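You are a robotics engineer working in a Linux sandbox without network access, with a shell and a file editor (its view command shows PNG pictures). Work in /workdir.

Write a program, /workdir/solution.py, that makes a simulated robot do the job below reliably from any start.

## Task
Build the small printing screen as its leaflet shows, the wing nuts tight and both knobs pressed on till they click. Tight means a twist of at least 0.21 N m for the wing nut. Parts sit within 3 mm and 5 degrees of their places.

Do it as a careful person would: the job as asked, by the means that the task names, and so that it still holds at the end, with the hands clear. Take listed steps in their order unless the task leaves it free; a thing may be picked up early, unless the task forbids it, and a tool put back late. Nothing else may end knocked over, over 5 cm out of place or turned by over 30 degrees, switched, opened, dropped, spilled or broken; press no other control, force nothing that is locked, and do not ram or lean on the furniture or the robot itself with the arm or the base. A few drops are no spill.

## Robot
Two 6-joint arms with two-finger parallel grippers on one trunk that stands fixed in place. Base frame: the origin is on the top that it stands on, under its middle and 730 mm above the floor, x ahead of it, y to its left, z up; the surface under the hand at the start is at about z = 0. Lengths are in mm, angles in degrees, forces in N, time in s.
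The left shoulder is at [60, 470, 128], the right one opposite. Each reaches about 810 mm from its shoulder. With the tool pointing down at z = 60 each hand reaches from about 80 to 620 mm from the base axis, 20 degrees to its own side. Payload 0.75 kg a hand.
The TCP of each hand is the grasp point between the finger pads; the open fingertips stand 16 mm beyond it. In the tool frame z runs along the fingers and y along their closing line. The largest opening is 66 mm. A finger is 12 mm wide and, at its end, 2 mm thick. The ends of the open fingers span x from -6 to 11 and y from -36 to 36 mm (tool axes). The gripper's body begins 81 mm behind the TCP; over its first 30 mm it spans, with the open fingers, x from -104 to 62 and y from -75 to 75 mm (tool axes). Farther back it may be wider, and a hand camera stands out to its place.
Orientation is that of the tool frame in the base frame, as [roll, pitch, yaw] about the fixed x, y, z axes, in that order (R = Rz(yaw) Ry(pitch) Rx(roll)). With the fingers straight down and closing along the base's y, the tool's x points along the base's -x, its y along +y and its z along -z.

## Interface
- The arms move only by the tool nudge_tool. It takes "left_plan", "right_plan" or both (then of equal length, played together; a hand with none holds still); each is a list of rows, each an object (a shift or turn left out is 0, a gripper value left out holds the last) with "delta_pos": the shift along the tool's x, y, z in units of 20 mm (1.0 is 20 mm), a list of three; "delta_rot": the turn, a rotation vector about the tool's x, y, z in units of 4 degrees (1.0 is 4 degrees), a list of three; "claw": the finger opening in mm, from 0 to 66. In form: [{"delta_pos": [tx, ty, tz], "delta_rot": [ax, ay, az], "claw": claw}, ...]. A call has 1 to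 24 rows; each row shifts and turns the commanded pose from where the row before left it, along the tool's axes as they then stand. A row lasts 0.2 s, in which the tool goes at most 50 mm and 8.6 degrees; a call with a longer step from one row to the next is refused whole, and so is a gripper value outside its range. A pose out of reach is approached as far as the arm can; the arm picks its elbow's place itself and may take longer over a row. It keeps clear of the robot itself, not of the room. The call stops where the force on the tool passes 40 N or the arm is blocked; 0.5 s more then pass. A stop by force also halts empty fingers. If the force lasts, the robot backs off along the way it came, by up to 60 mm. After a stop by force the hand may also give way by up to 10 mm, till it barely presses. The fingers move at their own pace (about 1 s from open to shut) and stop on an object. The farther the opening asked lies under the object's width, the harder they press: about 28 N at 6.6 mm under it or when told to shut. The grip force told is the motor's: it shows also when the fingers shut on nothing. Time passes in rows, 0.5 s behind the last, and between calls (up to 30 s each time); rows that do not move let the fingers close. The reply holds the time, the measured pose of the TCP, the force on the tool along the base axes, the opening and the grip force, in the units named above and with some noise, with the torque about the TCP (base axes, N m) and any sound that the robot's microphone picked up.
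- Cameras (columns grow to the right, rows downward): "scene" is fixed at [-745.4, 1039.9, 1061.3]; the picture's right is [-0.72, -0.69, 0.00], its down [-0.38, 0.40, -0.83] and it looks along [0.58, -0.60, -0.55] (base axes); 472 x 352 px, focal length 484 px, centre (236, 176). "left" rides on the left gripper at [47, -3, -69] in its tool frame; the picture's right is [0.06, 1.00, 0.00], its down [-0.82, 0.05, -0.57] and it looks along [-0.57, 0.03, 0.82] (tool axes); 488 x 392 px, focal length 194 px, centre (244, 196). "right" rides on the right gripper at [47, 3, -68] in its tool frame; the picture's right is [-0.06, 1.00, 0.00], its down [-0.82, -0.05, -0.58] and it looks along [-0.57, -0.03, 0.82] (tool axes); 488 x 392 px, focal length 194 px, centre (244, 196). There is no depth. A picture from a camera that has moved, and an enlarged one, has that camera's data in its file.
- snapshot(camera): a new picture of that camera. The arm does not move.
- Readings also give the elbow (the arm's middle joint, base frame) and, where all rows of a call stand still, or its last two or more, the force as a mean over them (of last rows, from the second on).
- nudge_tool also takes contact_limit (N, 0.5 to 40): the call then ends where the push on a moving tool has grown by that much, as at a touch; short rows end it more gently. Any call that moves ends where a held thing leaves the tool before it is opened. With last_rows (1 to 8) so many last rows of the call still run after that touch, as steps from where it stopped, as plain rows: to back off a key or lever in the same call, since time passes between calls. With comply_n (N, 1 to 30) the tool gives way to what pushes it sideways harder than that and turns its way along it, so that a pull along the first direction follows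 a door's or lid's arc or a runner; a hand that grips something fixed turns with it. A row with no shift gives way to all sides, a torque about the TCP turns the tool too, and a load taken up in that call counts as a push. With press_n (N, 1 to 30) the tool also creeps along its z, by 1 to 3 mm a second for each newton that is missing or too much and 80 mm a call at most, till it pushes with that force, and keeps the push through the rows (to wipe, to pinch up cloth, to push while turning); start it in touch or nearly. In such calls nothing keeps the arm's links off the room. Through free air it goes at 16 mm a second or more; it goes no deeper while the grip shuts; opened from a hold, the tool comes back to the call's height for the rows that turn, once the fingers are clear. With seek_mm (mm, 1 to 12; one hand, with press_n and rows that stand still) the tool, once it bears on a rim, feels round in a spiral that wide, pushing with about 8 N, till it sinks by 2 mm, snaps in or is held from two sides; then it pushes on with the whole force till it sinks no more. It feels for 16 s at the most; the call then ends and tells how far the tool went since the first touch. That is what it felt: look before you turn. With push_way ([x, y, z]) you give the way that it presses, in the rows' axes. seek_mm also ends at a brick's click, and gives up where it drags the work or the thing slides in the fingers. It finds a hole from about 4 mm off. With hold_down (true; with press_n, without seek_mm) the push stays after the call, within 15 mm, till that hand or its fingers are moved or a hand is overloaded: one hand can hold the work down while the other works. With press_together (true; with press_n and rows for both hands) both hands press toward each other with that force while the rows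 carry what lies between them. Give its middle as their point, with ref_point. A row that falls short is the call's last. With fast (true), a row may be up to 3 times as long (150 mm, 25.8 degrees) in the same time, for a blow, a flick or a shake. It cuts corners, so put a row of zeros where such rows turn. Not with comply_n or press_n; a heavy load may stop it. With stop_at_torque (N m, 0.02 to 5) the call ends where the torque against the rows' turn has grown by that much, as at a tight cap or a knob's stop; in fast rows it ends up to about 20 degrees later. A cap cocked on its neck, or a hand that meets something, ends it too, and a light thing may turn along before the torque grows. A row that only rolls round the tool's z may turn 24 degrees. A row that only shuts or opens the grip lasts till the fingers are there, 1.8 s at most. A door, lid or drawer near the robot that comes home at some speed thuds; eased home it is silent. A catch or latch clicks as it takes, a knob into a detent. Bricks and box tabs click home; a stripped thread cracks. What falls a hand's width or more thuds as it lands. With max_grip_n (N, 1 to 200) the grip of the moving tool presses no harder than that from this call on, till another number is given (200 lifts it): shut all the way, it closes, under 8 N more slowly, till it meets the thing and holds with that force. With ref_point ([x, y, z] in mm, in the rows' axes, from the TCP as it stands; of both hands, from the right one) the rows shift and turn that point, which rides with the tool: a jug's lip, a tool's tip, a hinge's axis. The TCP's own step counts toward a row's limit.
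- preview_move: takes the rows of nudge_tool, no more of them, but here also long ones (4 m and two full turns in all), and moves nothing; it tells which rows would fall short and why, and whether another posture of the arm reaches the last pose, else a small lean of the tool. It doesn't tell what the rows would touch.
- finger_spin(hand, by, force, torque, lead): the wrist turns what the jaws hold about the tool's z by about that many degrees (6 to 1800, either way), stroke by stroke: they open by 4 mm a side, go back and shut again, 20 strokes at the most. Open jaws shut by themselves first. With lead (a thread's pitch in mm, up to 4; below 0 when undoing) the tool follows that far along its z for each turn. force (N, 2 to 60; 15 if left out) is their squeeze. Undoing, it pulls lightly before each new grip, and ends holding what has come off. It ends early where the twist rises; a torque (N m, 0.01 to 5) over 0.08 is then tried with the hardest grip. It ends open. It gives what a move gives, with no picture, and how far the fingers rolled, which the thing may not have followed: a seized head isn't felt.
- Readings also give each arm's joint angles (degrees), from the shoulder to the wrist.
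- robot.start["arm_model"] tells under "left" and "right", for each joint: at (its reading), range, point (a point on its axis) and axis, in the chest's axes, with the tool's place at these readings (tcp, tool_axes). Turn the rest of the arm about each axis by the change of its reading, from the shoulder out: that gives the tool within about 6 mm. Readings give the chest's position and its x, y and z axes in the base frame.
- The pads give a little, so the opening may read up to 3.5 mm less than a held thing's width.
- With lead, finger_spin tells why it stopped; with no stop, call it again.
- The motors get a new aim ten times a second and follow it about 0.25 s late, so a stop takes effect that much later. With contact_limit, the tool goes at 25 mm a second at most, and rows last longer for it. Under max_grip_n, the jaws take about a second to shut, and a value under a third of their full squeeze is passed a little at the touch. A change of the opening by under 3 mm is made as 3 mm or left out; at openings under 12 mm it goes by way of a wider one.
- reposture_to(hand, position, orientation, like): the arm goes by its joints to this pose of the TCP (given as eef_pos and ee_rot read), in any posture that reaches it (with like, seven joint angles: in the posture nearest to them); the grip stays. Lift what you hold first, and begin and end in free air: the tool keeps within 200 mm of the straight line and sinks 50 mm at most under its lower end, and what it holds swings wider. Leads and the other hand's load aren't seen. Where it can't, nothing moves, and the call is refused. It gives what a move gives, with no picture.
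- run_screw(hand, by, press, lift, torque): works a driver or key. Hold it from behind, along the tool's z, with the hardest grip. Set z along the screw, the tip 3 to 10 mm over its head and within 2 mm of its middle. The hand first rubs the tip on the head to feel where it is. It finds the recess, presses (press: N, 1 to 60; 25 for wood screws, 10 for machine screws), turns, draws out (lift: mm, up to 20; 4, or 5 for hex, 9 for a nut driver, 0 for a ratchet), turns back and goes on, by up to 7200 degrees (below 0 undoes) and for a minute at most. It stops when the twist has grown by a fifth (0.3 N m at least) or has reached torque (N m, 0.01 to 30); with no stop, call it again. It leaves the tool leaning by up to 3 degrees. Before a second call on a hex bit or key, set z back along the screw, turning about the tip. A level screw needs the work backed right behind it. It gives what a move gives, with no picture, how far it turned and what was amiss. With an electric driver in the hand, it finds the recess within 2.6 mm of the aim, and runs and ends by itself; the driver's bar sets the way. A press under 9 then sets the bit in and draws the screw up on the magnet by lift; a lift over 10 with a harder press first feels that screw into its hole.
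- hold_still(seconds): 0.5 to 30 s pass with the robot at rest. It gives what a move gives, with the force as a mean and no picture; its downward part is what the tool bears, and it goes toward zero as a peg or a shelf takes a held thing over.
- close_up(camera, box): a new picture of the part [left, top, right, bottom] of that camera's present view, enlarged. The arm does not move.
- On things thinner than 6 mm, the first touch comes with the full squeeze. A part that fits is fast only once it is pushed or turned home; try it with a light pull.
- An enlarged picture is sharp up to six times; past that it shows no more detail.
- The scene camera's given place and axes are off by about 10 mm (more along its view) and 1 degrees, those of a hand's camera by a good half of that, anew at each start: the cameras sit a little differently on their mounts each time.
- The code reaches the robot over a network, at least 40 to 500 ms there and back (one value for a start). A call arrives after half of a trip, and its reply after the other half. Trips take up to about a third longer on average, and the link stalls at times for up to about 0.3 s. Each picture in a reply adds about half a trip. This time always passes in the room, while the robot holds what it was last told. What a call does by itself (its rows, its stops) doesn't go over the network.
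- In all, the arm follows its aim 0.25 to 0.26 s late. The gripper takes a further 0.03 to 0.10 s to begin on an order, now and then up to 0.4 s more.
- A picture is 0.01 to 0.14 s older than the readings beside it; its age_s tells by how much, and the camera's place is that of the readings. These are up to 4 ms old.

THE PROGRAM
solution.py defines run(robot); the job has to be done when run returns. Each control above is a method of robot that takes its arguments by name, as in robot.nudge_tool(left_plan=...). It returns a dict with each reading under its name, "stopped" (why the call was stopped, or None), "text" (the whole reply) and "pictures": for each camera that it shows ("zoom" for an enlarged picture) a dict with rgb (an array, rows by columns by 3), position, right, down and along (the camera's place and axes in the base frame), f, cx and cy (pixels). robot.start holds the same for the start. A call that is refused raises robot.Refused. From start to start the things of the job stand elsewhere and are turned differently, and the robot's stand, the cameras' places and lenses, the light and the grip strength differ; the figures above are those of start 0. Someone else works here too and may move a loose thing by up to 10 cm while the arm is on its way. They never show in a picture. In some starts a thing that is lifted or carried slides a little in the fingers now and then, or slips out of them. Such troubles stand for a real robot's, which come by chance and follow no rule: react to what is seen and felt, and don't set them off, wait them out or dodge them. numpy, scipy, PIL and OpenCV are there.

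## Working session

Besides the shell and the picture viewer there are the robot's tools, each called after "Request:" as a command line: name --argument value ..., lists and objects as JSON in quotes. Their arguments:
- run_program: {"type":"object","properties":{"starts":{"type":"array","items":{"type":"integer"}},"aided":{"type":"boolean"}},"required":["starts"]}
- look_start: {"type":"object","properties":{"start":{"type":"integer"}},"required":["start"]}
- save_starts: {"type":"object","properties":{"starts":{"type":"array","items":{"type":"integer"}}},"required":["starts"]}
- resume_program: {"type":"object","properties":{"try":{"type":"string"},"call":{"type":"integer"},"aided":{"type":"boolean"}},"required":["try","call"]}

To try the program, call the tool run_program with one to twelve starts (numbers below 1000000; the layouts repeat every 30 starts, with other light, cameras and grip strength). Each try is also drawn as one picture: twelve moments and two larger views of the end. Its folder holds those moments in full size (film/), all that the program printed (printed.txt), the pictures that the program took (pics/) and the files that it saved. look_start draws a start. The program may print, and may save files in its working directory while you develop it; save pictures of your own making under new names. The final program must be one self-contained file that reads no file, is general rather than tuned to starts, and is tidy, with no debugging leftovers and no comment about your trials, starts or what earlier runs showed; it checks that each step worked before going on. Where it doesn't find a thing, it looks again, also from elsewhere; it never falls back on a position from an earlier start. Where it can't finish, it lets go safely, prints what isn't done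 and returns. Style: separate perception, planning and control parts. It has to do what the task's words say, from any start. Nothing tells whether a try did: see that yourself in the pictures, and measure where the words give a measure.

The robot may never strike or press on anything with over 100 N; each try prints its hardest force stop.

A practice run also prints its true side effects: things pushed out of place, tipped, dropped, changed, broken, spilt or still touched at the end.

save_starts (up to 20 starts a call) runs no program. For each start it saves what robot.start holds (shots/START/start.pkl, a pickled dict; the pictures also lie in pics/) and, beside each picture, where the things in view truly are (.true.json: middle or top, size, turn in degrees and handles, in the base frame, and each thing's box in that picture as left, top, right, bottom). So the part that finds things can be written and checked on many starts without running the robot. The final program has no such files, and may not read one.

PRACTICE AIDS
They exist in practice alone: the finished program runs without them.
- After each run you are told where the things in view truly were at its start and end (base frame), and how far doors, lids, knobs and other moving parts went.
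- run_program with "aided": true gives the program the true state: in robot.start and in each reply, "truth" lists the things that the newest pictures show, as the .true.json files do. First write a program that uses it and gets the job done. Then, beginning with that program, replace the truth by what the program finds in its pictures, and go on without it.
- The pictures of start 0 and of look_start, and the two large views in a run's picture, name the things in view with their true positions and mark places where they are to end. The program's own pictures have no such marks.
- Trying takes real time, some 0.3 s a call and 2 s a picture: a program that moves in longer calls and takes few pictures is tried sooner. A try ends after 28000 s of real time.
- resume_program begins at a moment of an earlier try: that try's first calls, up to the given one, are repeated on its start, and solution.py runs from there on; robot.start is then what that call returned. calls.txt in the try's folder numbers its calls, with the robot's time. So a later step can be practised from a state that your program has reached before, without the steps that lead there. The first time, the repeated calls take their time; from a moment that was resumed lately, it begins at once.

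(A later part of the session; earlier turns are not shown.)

View /workdir/pics/m.png

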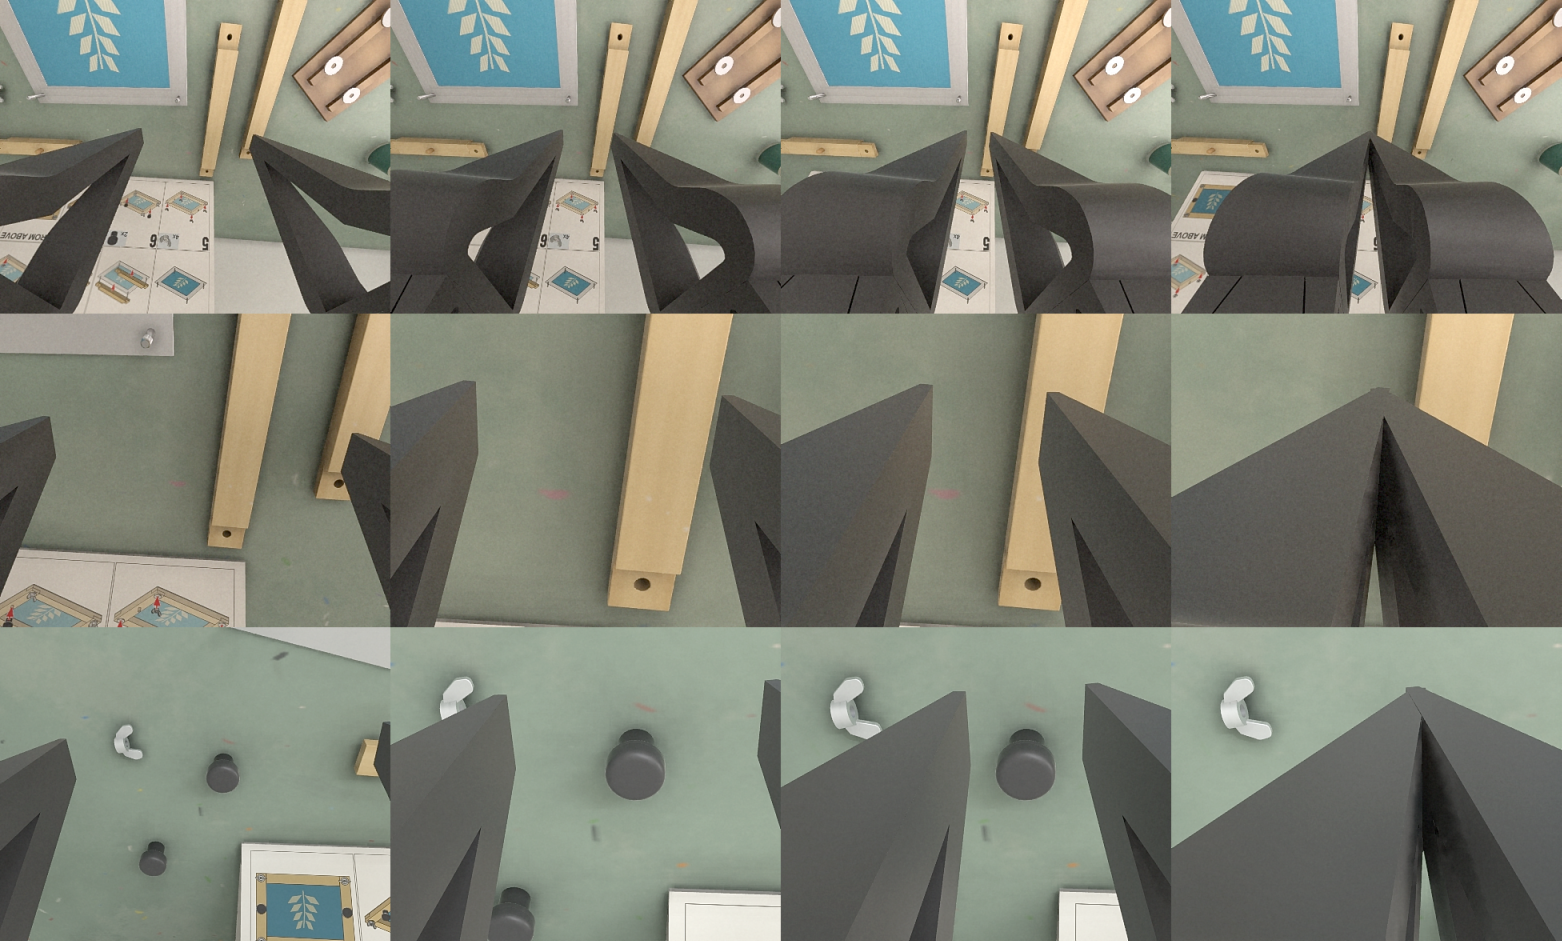

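```bash
cd /workdir && cat > src/b_models.py <<'EOF'
# ======================================================================================
# Part models: convex pieces and drawn lines, to be matched with edges in the pictures
# ======================================================================================


class Solid:
    """A convex hull whose edges are rounded by adding a ball to it."""

    def __init__(self, points, rounding=0.0, crease=1.0, weight=1.0):
        points = np.asarray(points, float)
        hull = ConvexHull(points)
        normals = hull.equations[:, :3]
        self.planes = np.unique(np.round(hull.equations, 5), axis=0) - [0, 0, 0, rounding]
        self.edges = []
        for face, neighbours in enumerate(hull.neighbors):
            for corner, other in enumerate(neighbours):
                flatness = normals[face] @ normals[other]
                if other > face and flatness < 0.99999:
                    a, b = points[np.delete(hull.simplices[face], corner)]
                    self.edges.append((a, b, normals[face], normals[other], rounding,
                                       weight, weight * crease * (flatness < 0.85)))

    def hides(self, eye, X, margin):
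        """Which of the points lie behind or in this solid, grown by the margin."""
        at_eye = self.planes[:, :3] @ eye + self.planes[:, 3] - margin
        rate = (X - eye) @ self.planes[:, :3].T
        t = -at_eye / np.where(np.abs(rate) < 1e-9, 1e-9, rate)
        enter = np.where(rate < 0, t, 0).max(1)
        return enter < np.where(rate >= 0, t, 1).min(1)

    def faces_touched(self, X):
        depth = X @ self.planes[:, :3].T + self.planes[:, 3]
        return (depth.max(1) < 0.05) * (depth > -1.2).sum(1)


class Line:
    """A closed outline on a face, such as a hole or a print."""

    planes = None

    def __init__(self, points, normal=(0, 0, 1), weight=1.0):
        normal = np.array(normal, float)
        self.edges = [(a, b, normal, normal, 0.0, weight, weight)
                      for a, b in zip(points, np.roll(points, -1, 0))]


class Model:
    def __init__(self, pieces):
        self.pieces = pieces
        self.solids = [(k, piece) for k, piece in enumerate(pieces) if piece.planes is not None]
        rows = []
        for k, piece in enumerate(pieces):
            for a, b, *rest in piece.edges:
                cuts = np.linspace(a, b, int(norm(b - a) / 6) + 2)
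                rows += [(p, q, *rest, k) for p, q in zip(cuts, cuts[1:])]
        (self.a, self.b, self.n1, self.n2, self.rounding, self.outline_weight, self.crease_weight,
         self.owner) = (np.array(column) for column in zip(*rows))

    def hides(self, eye, X, margin):
        hidden = np.zeros(len(X), bool)
        for _, solid in self.solids:
            hidden |= solid.hides(eye, X, margin)
        return hidden

    def edges_seen_from(self, eye):
        """Ends, weights and pieces of the outlines and creases that face the eye."""
        ray = eye - (self.a + self.b) / 2
        front1 = (self.n1 * ray).sum(1) + self.rounding > 0
        front2 = (self.n2 * ray).sum(1) + self.rounding > 0
        outline = front1 != front2
        slant = np.minimum((self.n1 * unit(ray)).sum(1), (self.n2 * unit(ray)).sum(1))
        weight = np.where(outline, self.outline_weight, self.crease_weight * (slant > 0.12))
        out = unit(self.n1 + self.n2)
        across = unit(np.cross(self.b - self.a, ray))
        across *= np.sign((across * out).sum(1, keepdims=True))
        bulge = np.where(outline[:, None], across, out) * self.rounding[:, None]
        keep = weight > 0
        return (self.a + bulge)[keep], (self.b + bulge)[keep], weight[keep], self.owner[keep]

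    def self_hidden(self, eye, X, owner):
        hidden = np.zeros(len(X), bool)
        for k, solid in self.solids:
            other = owner != k
            drawn = np.array([piece.planes is None for piece in self.pieces])[owner]
            hidden |= other & solid.hides(eye, X, -0.1)
            hidden |= other & ~drawn & (solid.faces_touched(X) == 1)
        return hidden


def circle(radius, z, x=0.0, y=0.0, sides=32):
    a = np.radians(np.arange(sides) * 360 / sides)
    return np.c_[x + radius * np.cos(a), y + radius * np.sin(a), np.full(sides, z)]


def turned(profile, x=0.0, y=0.0, sides=32, **style):
    """A body of revolution from (radius, height) pairs."""
    return Solid(np.vstack([circle(r, z, x, y, sides) for r, z in profile]), **style)


def box(half_x, half_y, low, high, rounding=0.0, x=0.0, y=0.0, **style):
    r = rounding
    corners = itertools.product((x + r - half_x, x + half_x - r), (y + r - half_y, y + half_y - r),
                                (low + r, high - r))
    return Solid(list(corners), rounding, **style)


def flat(points, z):
    return np.c_[np.array(points, float), np.full(len(points), z)]


def rectangle(half_x, half_y):
    return np.array([(half_x, half_y), (-half_x, half_y), (-half_x, -half_y), (half_x, -half_y)], float)


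STUDS = rectangle(116, 86)
PANEL_TOP, STUD_TOP = 2.0, 30.0
BAR_HEIGHT, PEG_HEIGHT, WASHER_HEIGHT = 20.0, 12.0, 2.5
LEAVES = [[(3.1, -42.8), (30.4, -37.5), (43.8, -17.7), (19.2, -21.6)],
          [(3.1, -19.7), (25.9, -14.8), (37.3, 5.1), (16.3, 1.3)],
          [(3.1, 3.1), (21.6, 8.2), (30.8, 28.0), (13.5, 24.3)],
          [(3.1, 26.0), (16.7, 31.0), (23.9, 50.85), (10.45, 47.2)]]


def stud_model(x=0.0, y=0.0):
    return turned([(3, PANEL_TOP), (3, STUD_TOP - 1), (2, STUD_TOP)], x, y, 24, crease=0.3)


def panel_model():
    leaves = [Line(flat(np.array(leaf) * (mirror, 1), PANEL_TOP)) for leaf in LEAVES for mirror in (1, -1)]
    return Model([box(130, 100, 0, PANEL_TOP, crease=0, weight=0.3), Line(flat(rectangle(102, 72), PANEL_TOP))]
                 + leaves + [stud_model(x, y) for x, y in STUDS])


def bar_model(half, low, peg, rounding=0.8, hole=3.6):
    """A bar whose lapped ends keep the ten millimetres above `low`."""
    pieces = [box(half, 14, low, low + 10, rounding, crease=0.4),
              box(half - 28, 14, 0, BAR_HEIGHT, rounding, crease=0.4)]
    for x in (14 - half, half - 14):
        pieces += [Line(circle(hole, low + 10, x), weight=3), Line(circle(hole, low, x), (0, 0, -1), 3)]
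    if peg:
        top = BAR_HEIGHT + PEG_HEIGHT
        pieces.append(turned([(4, BAR_HEIGHT), (4, top - 1), (3, top)], sides=24, crease=0.3))
    return Model(pieces)


def washer_model(radius=11.0, hole=3.3, height=WASHER_HEIGHT):
    return Model([turned([(radius, 0), (radius, height)], sides=48), Line(circle(hole, height))])


NUT_WING = [(5.5, 1.5), (10.5, 2.5), (15.5, 10.5), (16.3, 14), (15.2, 17), (12, 17.8), (9.3, 16.5), (4.5, 8)]


def nut_model(wing=NUT_WING, radius=7.0, boss=9.0, hole=3.0, half=1.25):
    wings = [Solid([(mirror * x, y, z) for x, z in wing for y in (-half, half)], crease=0.2) for mirror in (1, -1)]
    return Model([turned([(radius, 0), (radius, boss)], crease=0.5), Line(circle(hole, 0), (0, 0, -1), 0.5),
                  Line(circle(hole, boss), weight=0.5)] + wings)


def knob_model(neck=9.0, low=16.0, head=14.0, rounding=2.5, top=30.0):
    return Model([turned([(neck, 0), (neck, low + 1)], crease=0),
                  turned([(head - rounding, low + rounding), (head - rounding, top - rounding)],
                         rounding=rounding, crease=0)])
EOF
cat > src/c_edges.py <<'EOF'
# ======================================================================================
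# Perception: pictures, and fitting a model's pose to their edges
# ======================================================================================


class Picture:
    """A picture, its camera's pose, and the posed models that may hide things in it."""

    def __init__(self, data, camera, blockers=()):
        self.rgb = np.ascontiguousarray(data["rgb"][..., :3])
        self.f, self.centre = data["f"], np.array([data["cx"], data["cy"]], float)
        self.size = np.array(self.rgb.shape[1::-1])
        self.camera, self.blockers = camera, list(blockers)
        self.smooth = cv2.GaussianBlur(np.sqrt(self.rgb.astype(np.float32) + 8) * 16, (0, 0), 0.8)
        steps = np.linalg.norm(self.smooth[2:] - self.smooth[:-2], axis=2)
        self.faint = 3.0 + 1.5 * float(np.percentile(steps, 40))

    def project(self, X):
        Y = apply(inverse(self.camera), X)
        return self.centre + self.f * Y[..., :2] / np.maximum(Y[..., 2:], 1e-3)

    def inside(self, uv, border=3.0):
        return np.all((uv > border) & (uv < self.size - border), axis=-1)

    def on_plane(self, uv, z):
        """Where the rays through these pixels meet the height z."""
        uv = np.asarray(uv, float)
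        rays = np.concatenate([(uv - self.centre) / self.f, np.ones_like(uv[..., :1])], -1) @ self.camera[:3, :3].T
        return self.camera[:3, 3] + rays * (z - self.camera[2, 3]) / np.minimum(rays[..., 2:], -1e-3)

    def hidden(self, X, extra=()):
        hidden = np.zeros(len(X), bool)
        for model, T, margin in self.blockers + list(extra):
            back = inverse(T)
            hidden |= model.hides(apply(back, self.camera[:3, 3]), apply(back, X), margin)
        return hidden

    def shows(self, X, border=3.0):
        return self.inside(self.project(X), border) & ~self.hidden(X)

    def colours(self, uv):
        grid = (uv - 0.5).astype(np.float32)
        return cv2.remap(self.smooth, grid[..., 0], grid[..., 1], cv2.INTER_LINEAR, borderMode=cv2.BORDER_REPLICATE)


def edge_samples(picture, model, T, blockers, limit=350):
    """Evenly spaced points (model frame) on the edges that the picture should show."""
    eye = apply(inverse(T), picture.camera[:3, 3])
    a, b, weight, owner = model.edges_seen_from(eye)
    ua, ub = picture.project(apply(T, a)), picture.project(apply(T, b))
    length = np.linalg.norm(ub - ua, axis=1) * (picture.inside(ua) | picture.inside(ub))
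    ends = np.cumsum(np.minimum(length, 200))
    if not len(ends) or ends[-1] < 10:
        return np.zeros((0, 3)), np.zeros((0, 3)), np.zeros(0)
    step = max(2.0, ends[-1] / limit)
    places = np.arange(step / 2, ends[-1], step)
    k = np.searchsorted(ends, places)
    X = b[k] + (a - b)[k] * ((ends[k] - places) / np.minimum(length[k], 200))[:, None]
    world = apply(T, X)
    keep = picture.inside(picture.project(world), 4) & ~model.self_hidden(eye, X, owner[k])
    keep &= ~picture.hidden(world, blockers)
    return X[keep], unit(b - a)[k][keep], weight[k][keep]


def match_edges(picture, world, along, reach):
    """For each point: the nearest strong edge across its line, the line's normal, the edge's clarity."""
    uv = picture.project(world)
    tangent = unit(picture.project(world + 0.05 * along) - uv)
    normal = np.c_[tangent[:, 1], -tangent[:, 0]]
    offsets = np.arange(-np.ceil(reach) - 2, np.ceil(reach) + 2.1, 0.5)
    line = uv[:, None] + normal[:, None] * offsets[None, :, None]
    profile = sum(picture.colours(line + tangent[:, None] * s) for s in (-1.5, 0, 1.5)) / 3
    slope = np.linalg.norm(profile[:, 4:] - profile[:, :-4], axis=2)
    left, middle, right = slope[:, :-2], slope[:, 1:-1], slope[:, 2:]
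    offsets = offsets[3:-3]
    merit = np.sqrt(middle) * np.exp(-0.7 * (offsets / reach) ** 2) * ((middle >= left) & (middle > right))
    rows, k = np.arange(len(uv)), merit.argmax(1)
    a, b, c = left[rows, k], middle[rows, k], right[rows, k]
    offset = offsets[k] + 0.25 * np.clip((c - a) / np.maximum(2 * b - a - c, 1e-6), -1, 1)
    clarity = np.clip(b / picture.faint - 1, 0, 1) * (merit[rows, k] > 0)
    return uv + normal * offset[:, None], normal, clarity


class Fit:
    """A fitted pose, the share of its edges that were found, and how well the edges fix it."""

    def __init__(self, T, quality=0.0, count=0, information=None):
        self.pose, self.quality, self.count, self.information = T, quality, count, information


def fit_model(pictures, model, start, spread, search, prior=None, blockers=()):
    """Moves the model from `start` till its edges lie on those of the pictures.

    The spread says how far the pose may lie from the prior: turns about and shifts along the
    base axes at the model's origin. The search lists how far (mm) to look for edges in each round.
    """
    prior = start if prior is None else prior
    stiffness = 1 / np.array(spread, float) ** 2
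    fit = Fit(start)
    for distance in search:
        T, matches = fit.pose, []
        for picture in pictures:
            X, along, weight = edge_samples(picture, model, T, blockers)
            if len(X) > 5:
                depth = np.median(apply(inverse(picture.camera) @ T, X)[:, 2])
                scale = picture.f / depth
                reach = float(np.clip(distance * scale, 2.0, 60.0))
                found = match_edges(picture, apply(T, X), along @ T[:3, :3].T, reach)
                matches.append((picture, X, weight, reach, 0.25 + 0.08 * scale, *found))
        if not matches:
            return Fit(T)
        for _ in range(3):
            H, g, found, total = np.zeros((6, 6)), np.zeros(6), 0.0, 0.0
            for picture, X, weight, reach, noise, edge, normal, clarity in matches:
                world = apply(T, X)
                Y = apply(inverse(picture.camera), world)
                miss = ((edge - picture.project(world)) * normal).sum(1)
                pull = np.c_[normal, -(normal * Y[:, :2]).sum(1) / Y[:, 2]] * (picture.f / Y[:, 2:])
                pull = pull @ picture.camera[:3, :3].T
                J = np.c_[np.radians(np.cross(world - T[:3, 3], pull)), pull]
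                w = weight * clarity / (1 + (miss / max(reach / 3, noise)) ** 2) ** 2
                w *= min(1.0, 40 / weight.sum()) / max(noise, reach / 10) ** 2
                H += J.T @ (J * w[:, None])
                g += J.T @ (w * miss)
                found += (weight * clarity * np.exp(-(miss / (2.5 * noise)) ** 2)).sum()
                total += weight.sum()
            back = pose_error(prior, T)[[3, 4, 5, 0, 1, 2]]
            step = np.linalg.solve(H + np.diag(stiffness), g + stiffness * back)
            T = pose(rot_of(step[:3]) @ T[:3, :3], T[:3, 3] + step[3:])
        fit = Fit(T, found / total, sum(len(match[1]) for match in matches), H)
    return fit


def camera_pose(data):
    U, _, V = np.linalg.svd(np.c_[data["right"], data["down"], data["along"]])
    return pose(U @ V, data["position"])
EOF
cat > dev/dv.py <<'EOF'
import sys,pickle,json,glob,time,os,subprocess
subprocess.run(['python3','/workdir/dev/build.py','lib'])
sys.path.insert(0,'/workdir/dev')
from sol import *
np.set_printoptions(precision=2,suppress=True,linewidth=200)
def load(png):
    d=json.load(open(png[:-4]+'.json')); d['rgb']=cv2.imread(png)[...,::-1]; return d
def draw(pic,items,k=2,blockers=(),gamma=.8,img=None):
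    if img is None:
        img=cv2.resize((255*(pic.rgb[...,::-1]/255.)**gamma).astype(np.uint8),None,fx=k,fy=k,interpolation=cv2.INTER_CUBIC)
    for j,(m,T) in enumerate(items):
        X,al,w=edge_samples(pic,m,T,blockers)
        for p in pic.project(apply(T,X)): cv2.circle(img,tuple(int(round((v*k-.5)*16)) for v in p),14,[(0,0,255),(255,0,255),(0,255,255),(255,80,0)][j%4],-1,cv2.LINE_AA,4)
    return img
def sheet(ims,cols,out='/workdir/pics/m.png',scale=1):
    h=max(i.shape[0] for i in ims);w=max(i.shape[1] for i in ims)
    S=np.zeros((h*((len(ims)+cols-1)//cols),w*cols,3),np.uint8)
    for k,i in enumerate(ims): S[k//cols*h:k//cols*h+i.shape[0],k%cols*w:k%cols*w+i.shape[1]]=i
    cv2.imwrite(out,cv2.resize(S,None,fx=scale,fy=scale,interpolation=cv2.INTER_AREA))
def read_pose(r,s): return pose(Rotation.from_euler('xyz',r[s+'_ee_rot'],degrees=True).as_matrix(),r[s+'_eef_pos'])
EOF
cat runs/007_start0/pics/004_zoom.json; python3 - <<'EOF'
import sys; sys.path.insert(0,'dev')
from dv import *
for s in range(4):
    L=pickle.load(open(f'runs/014_start{s}/log.pkl','rb'))
    for l in L[::4]:
        M=inverse(read_pose(l[2],l[0]))@camera_pose(l[3]); print(l[0],M[:3,3],vector_of(M[:3,:3]),l[3]['f'],l[3]['right'])
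out=pickle.load(open('dev/fits.pkl','rb')); print(type(out),list(out[0][0]))
EOF
```

```text
{"position": [373.0, -185.8, 134.3], "right": [-0.8681, 0.4965, 0.0004], "down": [0.4076, 0.7123, 0.5714], "along": [0.2834, 0.4962, -0.8207], "f": 946.0, "cx": 255.2, "cy": 435.9, "age_s": 0.018}left [ 46.8   -3.27 -68.24] [-28.14 -26.45  83.58] 193.9 [-0.06  1.    0.01]
right [ 47.14   3.72 -68.8 ] [-26.95 -28.56  90.17] 193.9 [ 0.05  1.   -0.01]
left [ 47.6   -2.58 -68.15] [-28.1  -26.54  83.62] 193.9 [-0.05  1.    0.02]
right [ 46.11   2.54 -68.95] [-26.82 -28.6   90.19] 193.9 [ 0.05  1.   -0.01]
left [ 46.38  -3.23 -67.94] [-28.06 -26.44  83.58] 193.9 [-0.06  1.    0.01]
right [ 47.68   3.79 -68.85] [-26.84 -28.5   90.16] 193.9 [ 0.05  1.   -0.01]
left [ 47.7   -2.17 -67.93] [-28.09 -26.48  83.65] 193.9 [-0.06  1.    0.01]
right [ 46.57   1.68 -68.91] [-26.83 -28.48  90.22] 193.9 [ 0.05  1.   -0.01]
<class 'dict'> ['tag', 'side', 'cp', 'cR', 'st', 'Tcam', 'Tcp', 'C', 'n', 'rms', 'fr', 'Tw']
```

```bash
cd /workdir && cat > dev/mounts.py <<'EOF'
import sys; sys.path.insert(0,'dev')
from dv import *
out=pickle.load(open('dev/fits.pkl','rb'))
res_all={}
for s in range(4):
  for side in ('left','right'):
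    D=[r for r in out[s] if r['side']==side and r['fr']>.95 and np.sqrt(np.trace(r['C'][:3,:3]))*.3<np.radians(.3)]
    for r in D:
        Tr=read_pose(r['st'],side); r['q']=solve_joints(side,Tr); r['g']=gravity_load(side,r['q']); r['Tm']=inverse(Tr)@r['Tcam']
    Tm=D[0]['Tm']; P=np.mean([r['Tm'][:3,3] for r in D],0); Tm=pose(Rotation.from_matrix([r['Tm'][:3,:3] for r in D]).mean().as_matrix(),P)
    sg=np.r_[[3]*6,[.3]*6,1,1,1,6,6,6,.3,.3,.1,1,1,1.]
    def res(x,raw=False):
        p=x*sg;E=[]
        for r in D:
            C=forward(side,r['q']+p[:6]+p[6:12]*r['g'])@Tm@twist(p[12:18])
            Tw=twist([p[18],p[19],0,0,0,p[23]])@r['Tw']@twist([0,0,p[20]*3,p[21],p[22],0])
            d=inverse(r['Tcp'])@inverse(C)@Tw
            E.append(np.r_[vector_of(d[:3,:3]),d[:3,3]])
        E=np.array(E)
        return E if raw else np.r_[(E/[.15,.15,.15,.4,.4,.4]).ravel(),x]
    o=least_squares(res,np.zeros(24),loss='soft_l1'); p=o.x*sg; sd=np.sqrt(np.diag(np.linalg.inv(o.jac.T@o.jac)))*sg
    M=Tm@twist(p[12:18]); res_all[s,side]=(M,Tm)
    print(s,side,len(D),np.sqrt((res(o.x,True)**2).mean(0)),'off',p[:6],'g',p[7:11],'base',p[[18,19,23]]); print('    M',M[:3,3],'err',p[12:18],'sd',sd[12:18])
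pickle.dump(res_all,open('dev/mounts.pkl','wb'))
EOF
python3 dev/mounts.py
```

```text
0 left 25 [0.2  0.19 0.09 0.28 0.38 0.49] off [ 0.28  0.58 -0.36 -2.31 -0.93 -0.99] g [-0.03  0.02 -0.51 -0.15] base [ 0.42  0.29 -0.2 ]
    M [ 47.55  -4.93 -69.08] err [ 0.79  0.25  0.1  -2.21 -0.27 -1.45] sd [0.06 0.55 0.8  0.9  0.67 0.7 ]
0 right 43 [0.23 0.22 0.07 0.31 0.38 0.49] off [-0.01 -0.12 -0.5  -0.12  0.83 -3.11] g [ 0.03  0.05 -0.04  0.11] base [-0.04  0.08 -0.1 ]
    M [ 50.9    6.79 -71.14] err [-0.34  0.34 -0.16  4.06 -2.2  -4.42] sd [0.03 0.59 0.83 0.92 0.38 0.51]
1 left 43 [0.32 0.41 0.09 1.65 1.09 2.13] off [-0.28  0.5   0.52 -0.35 -0.83  1.47] g [-0.01 -0.22 -0.27  0.34] base [0.37 0.35 0.2 ]
    M [ 40.61  -1.03 -65.51] err [ 0.2  -0.02  0.13  1.47  4.05  5.99] sd [0.04 0.55 0.79 0.71 0.37 0.58]
1 right 43 [0.18 0.18 0.1  0.47 0.41 0.39] off [ 1.2   1.45 -0.1  -4.48  0.66  2.67] g [-0.03 -0.11 -0.21  0.25] base [0.05 1.04 0.69]
    M [ 46.13  -2.86 -64.44] err [-0.17 -0.16  0.28 -5.06 -1.51  4.26] sd [0.04 0.59 0.83 0.83 0.36 0.51]
2 left 41 [0.18 0.18 0.13 0.44 0.7  0.52] off [-1.83  0.06 -0.39  1.85 -2.87  2.  ] g [-0.01 -0.   -0.27 -0.01] base [ 0.31 -0.16 -0.62]
    M [ 48.59  -4.56 -68.9 ] err [ 0.46 -0.52 -0.05 -1.86 -1.03 -2.  ] sd [0.05 0.58 0.83 0.89 0.46 0.58]
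2 right 43 [0.23 0.14 0.08 0.43 0.56 0.42] off [-0.2   0.66 -0.4  -0.58  1.95 -0.34] g [ 0.01 -0.09 -0.25  0.16] base [-0.12  0.44  0.36]
    M [ 52.17   4.72 -75.85] err [ 0.18 -0.32 -0.3   0.89 -0.44 -9.09] sd [0.04 0.57 0.82 0.93 0.4  0.55]
3 left 42 [0.27 0.13 0.07 0.31 0.29 0.5 ] off [-0.27 -0.23  0.34 -0.18 -0.63  2.23] g [ 0.   -0.12 -0.07 -0.03] base [ 0.19 -0.    0.7 ]
    M [ 45.8   -2.53 -65.47] err [ 0.07 -0.01  0.22  0.69 -0.33  3.03] sd [0.04 0.57 0.81 0.81 0.32 0.46]
3 right 38 [0.31 0.31 0.05 1.19 1.5  2.34] off [ 2.03 -0.58  0.03 -2.52 -2.56  1.22] g [ 0.03 -0.06  0.36  0.24] base [-0.1  -0.24  0.36]
    M [ 55.58   3.49 -70.47] err [-0.17 -0.08  0.07  0.91 -6.28 -6.07] sd [0.04 0.55 0.78 0.94 0.33 0.51]
```

```bash
cd /workdir && cat > dev/fitfing.py <<'EOF'
import sys; sys.path.insert(0,'dev')
from dv import *
Ms=pickle.load(open('dev/mounts.pkl','rb'))
keys=sorted(Ms); data=[]
for s in range(4):
    for l in pickle.load(open(f'runs/014_start{s}/log.pkl','rb')):
        if l[1]>0: data.append((keys.index((s,l[0])),l[2][l[0]+'_finger_gap'],l[4]))
P0=np.array([[11,12,-8],[7.6,1.6,15.2],[7.6,0,15.2],[-1.6,0,13.9],[-7,0.5,-8]],float)
def unpack(x): return P0+x[:15].reshape(5,3),[twist(x[15+6*i:21+6*i])@Ms[k][0] for i,k in enumerate(keys)]
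def pts(P,gap):
    X=[];D=[]
    for m in (1,-1):
        Q=(P+[0,gap/2,0])*[1,m,1]
        for (a,b),ts in zip(zip(Q,Q[1:]),(np.linspace(.1,.95,14),[.35,.5,.65],np.linspace(.12,.88,10),np.linspace(.05,.9,14))):
            for t in ts: X.append(a+(b-a)*t);D.append(unit(b-a))
    return np.array(X),np.array(D)
x=np.zeros(15+48)
pics=[Picture(d[2],np.eye(4)) for d in data]
for reach in (25,15,10,6,4,3,3):
    P,M=unpack(x); mt=[]
    for pic,(i,gap,_) in zip(pics,data):
        pic.camera=M[i]; X,D=pts(P,gap); e,n,c=match_edges(pic,X,D,reach); c=c*pic.inside(pic.project(X),5); mt.append((e,n,c))
    def res(x,raw=False):
        P,M=unpack(x);R=[]
        for pic,(i,gap,_),(e,n,c) in zip(pics,data,mt):
            pic.camera=M[i]; R.append(c*((e-pic.project(pts(P,gap)[0]))*n).sum(1))
        if raw: return R
        R=np.concatenate(R)/(reach/6)
        return np.r_[np.sign(R)*np.sqrt(np.log1p(R*R)),x[:15]/5,x[2]*10,x[14]*10,(x[15:].reshape(-1,6)/[.15,.15,3,.6,.6,.6]).ravel()]
    x=least_squares(res,x,max_nfev=12).x
P,M=unpack(x); print(P); print(x[15:].reshape(-1,6)); print([round(float(np.median(np.abs(r[r!=0]))),2) for r in res(x,True)])
for k,m in zip(keys,M): print(k,'mount err',pose_error(m,Ms[k][1]))
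pickle.dump((P,dict(zip(keys,M))),open('dev/fing.pkl','wb'))
ims=[]
for j in (1,2,10,11,16,20):
    pic=pics[j]; im=pic.rgb[...,::-1].copy()
    for p in pic.project(pts(P,data[j][1])[0]): cv2.circle(im,tuple(int(round((v-.5)*16)) for v in p),14,(0,0,255),-1,cv2.LINE_AA,4)
    ims.append(im)
sheet(ims,3)
EOF
time python3 dev/fitfing.py
```

```text
[[12.95 12.7  -8.  ]
 [ 8.43  1.56 16.05]
 [ 8.61 -0.06 15.46]
 [-1.23 -0.15 15.25]
 [-9.65  2.23 -8.  ]]
[[ 0.01  0.06  0.01 -0.    0.29  0.4 ]
 [ 0.08 -0.    0.34  0.14 -0.15 -0.27]
 [-0.11  0.1   0.16 -0.11  0.01  0.65]
 [ 0.03 -0.15 -0.59  0.28 -0.23 -0.85]
 [-0.15  0.08 -1.09 -0.36  0.12 -0.03]
 [ 0.03  0.02  0.03 -0.23 -0.29  0.49]
 [-0.03  0.02 -0.62 -0.    0.31  0.38]
 [-0.   -0.12  0.24  0.27 -0.15 -0.83]]
[0.15, 0.23, 0.38, 0.11, 0.15, 0.34, 0.22, 0.2, 0.16, 0.15, 0.15, 0.22, 0.14, 0.17, 0.15, 0.15, 0.21, 0.15, 0.13, 0.19, 0.26, 0.12, 0.21, 0.18]
(0, 'left') mount err [ 0.84 -1.96 -0.68 -0.21  0.86 -0.05]
(0, 'right') mount err [ 4.19  4.56 -2.61 -0.09 -0.35  0.01]
(1, 'left') mount err [-6.88  1.86  3.15 -0.15  0.3   0.28]
(1, 'right') mount err [-0.49 -5.8   3.62  0.01 -0.32 -0.27]
(2, 'left') mount err [ 1.32 -2.96 -1.13  0.34  0.51 -0.83]
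(2, 'right') mount err [ 5.27  0.99 -6.7   0.45  0.23 -0.03]
(3, 'left') mount err [-1.48  0.55  3.04 -0.15  0.09 -0.43]
(3, 'right') mount err [ 8.96  1.5  -2.07  0.03 -0.29  0.34]
real	0m54.080s
user	1m0.252s
sys	0m0.148s
```

View /workdir/pics/m.png

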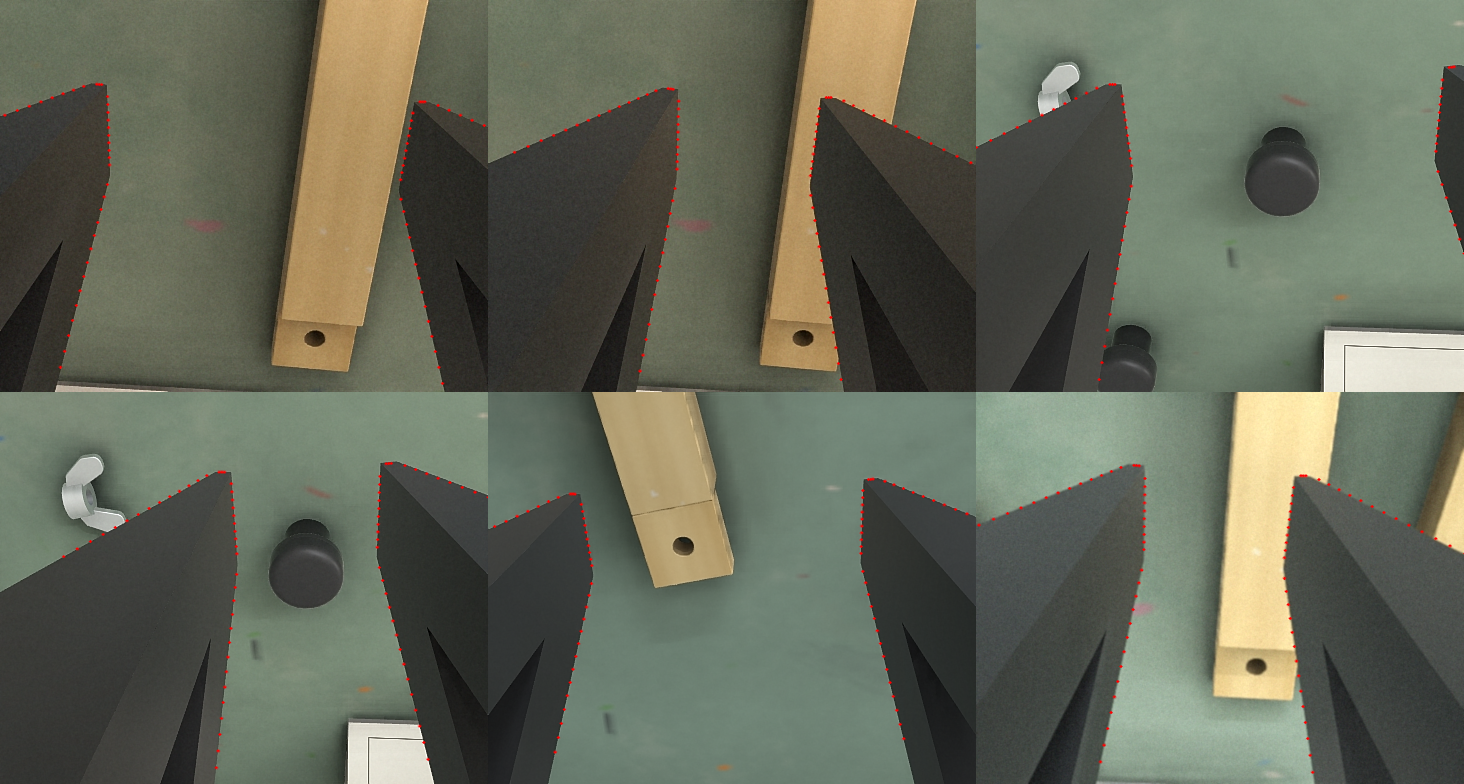

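```bash
cd /workdir && python3 - <<'EOF'
s=open('src/b_models.py').read()
s=s.replace('''    """A closed outline on a face, such as a hole or a print."""

    planes = None

    def __init__(self, points, normal=(0, 0, 1), weight=1.0):
        normal = np.array(normal, float)
        self.edges = [(a, b, normal, normal, 0.0, weight, weight)
                      for a, b in zip(points, np.roll(points, -1, 0))]
''','''    """An outline on a face, such as a hole or a print."""

    planes = None

    def __init__(self, points, normal=(0, 0, 1), weight=1.0, closed=True):
        normal = unit(np.array(normal, float))
        ends = np.roll(points, -1, 0) if closed else points[1:]
        self.edges = [(a, b, normal, normal, 0.0, weight, weight) for a, b in zip(points, ends)]
''')
s+='''

FINGERTIP, PAD_MIDDLE = 15.5, 3.5
FINGER_OUTLINE = np.array([(12.95, 12.7, -8), (8.43, 1.56, 16.05), (8.61, -0.06, 15.46),
                           (-1.23, -0.15, 15.25), (-9.65, 2.23, -8)])
FINGER = Model([Solid([(8.5, 1.6, 16), (8.6, 0, 15.5), (-1.2, -0.1, 15.3), (-1.2, 1.6, 16),
                       (22.5, 36, -58), (22.5, 7, -58), (-28, 7.3, -58), (-28, 36, -58)]),
                Solid([(x, y, z) for x, z in ((20, -33), (29, -46), (33, -60), (33, -75), (-28, -75), (-28, -58))
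                       for y in (7, 36)])])


def finger_outlines(gap):
    return Model([Line((FINGER_OUTLINE + (0, gap / 2, 0)) * (1, side, 1), (1, 0, -1), closed=False)
                  for side in (1, -1)])


def finger_blockers(tool, gap):
    return [(FINGER, tool @ np.diag([1.0, side, 1, 1]) @ shift(y=gap / 2), 0.7) for side in (1, -1)]
'''
open('src/b_models.py','w').write(s)
EOF
python3 - <<'EOF'
import sys; sys.path.insert(0,'dev')
from dv import *
P,M=pickle.load(open('dev/fing.pkl','rb')); ims=[]
for s,idx in ((0,(0,1,2)),(3,(4,5,6))):
    L=pickle.load(open(f'runs/014_start{s}/log.pkl','rb'))
    for j in idx:
        l=L[j]; pic=Picture(l[3],M[s,l[0]],finger_blockers(np.eye(4),l[1]))
        uv=np.stack(np.meshgrid(np.arange(0,488,2)+.5,np.arange(0,392,2)+.5),-1).reshape(-1,2)
        X=apply(pic.camera,np.c_[(uv-pic.centre)/pic.f,np.ones(len(uv))]*300)
        m=cv2.resize(pic.hidden(X).reshape(196,244).astype(np.uint8),(488,392),interpolation=0)
        im=pic.rgb[...,::-1].copy(); cv2.drawContours(im,cv2.findContours(m,cv2.RETR_LIST,cv2.CHAIN_APPROX_NONE)[0],-1,(0,0,255),1); ims.append(im)
sheet(ims,3,scale=.8)
EOF
```

```text
(no output)
```

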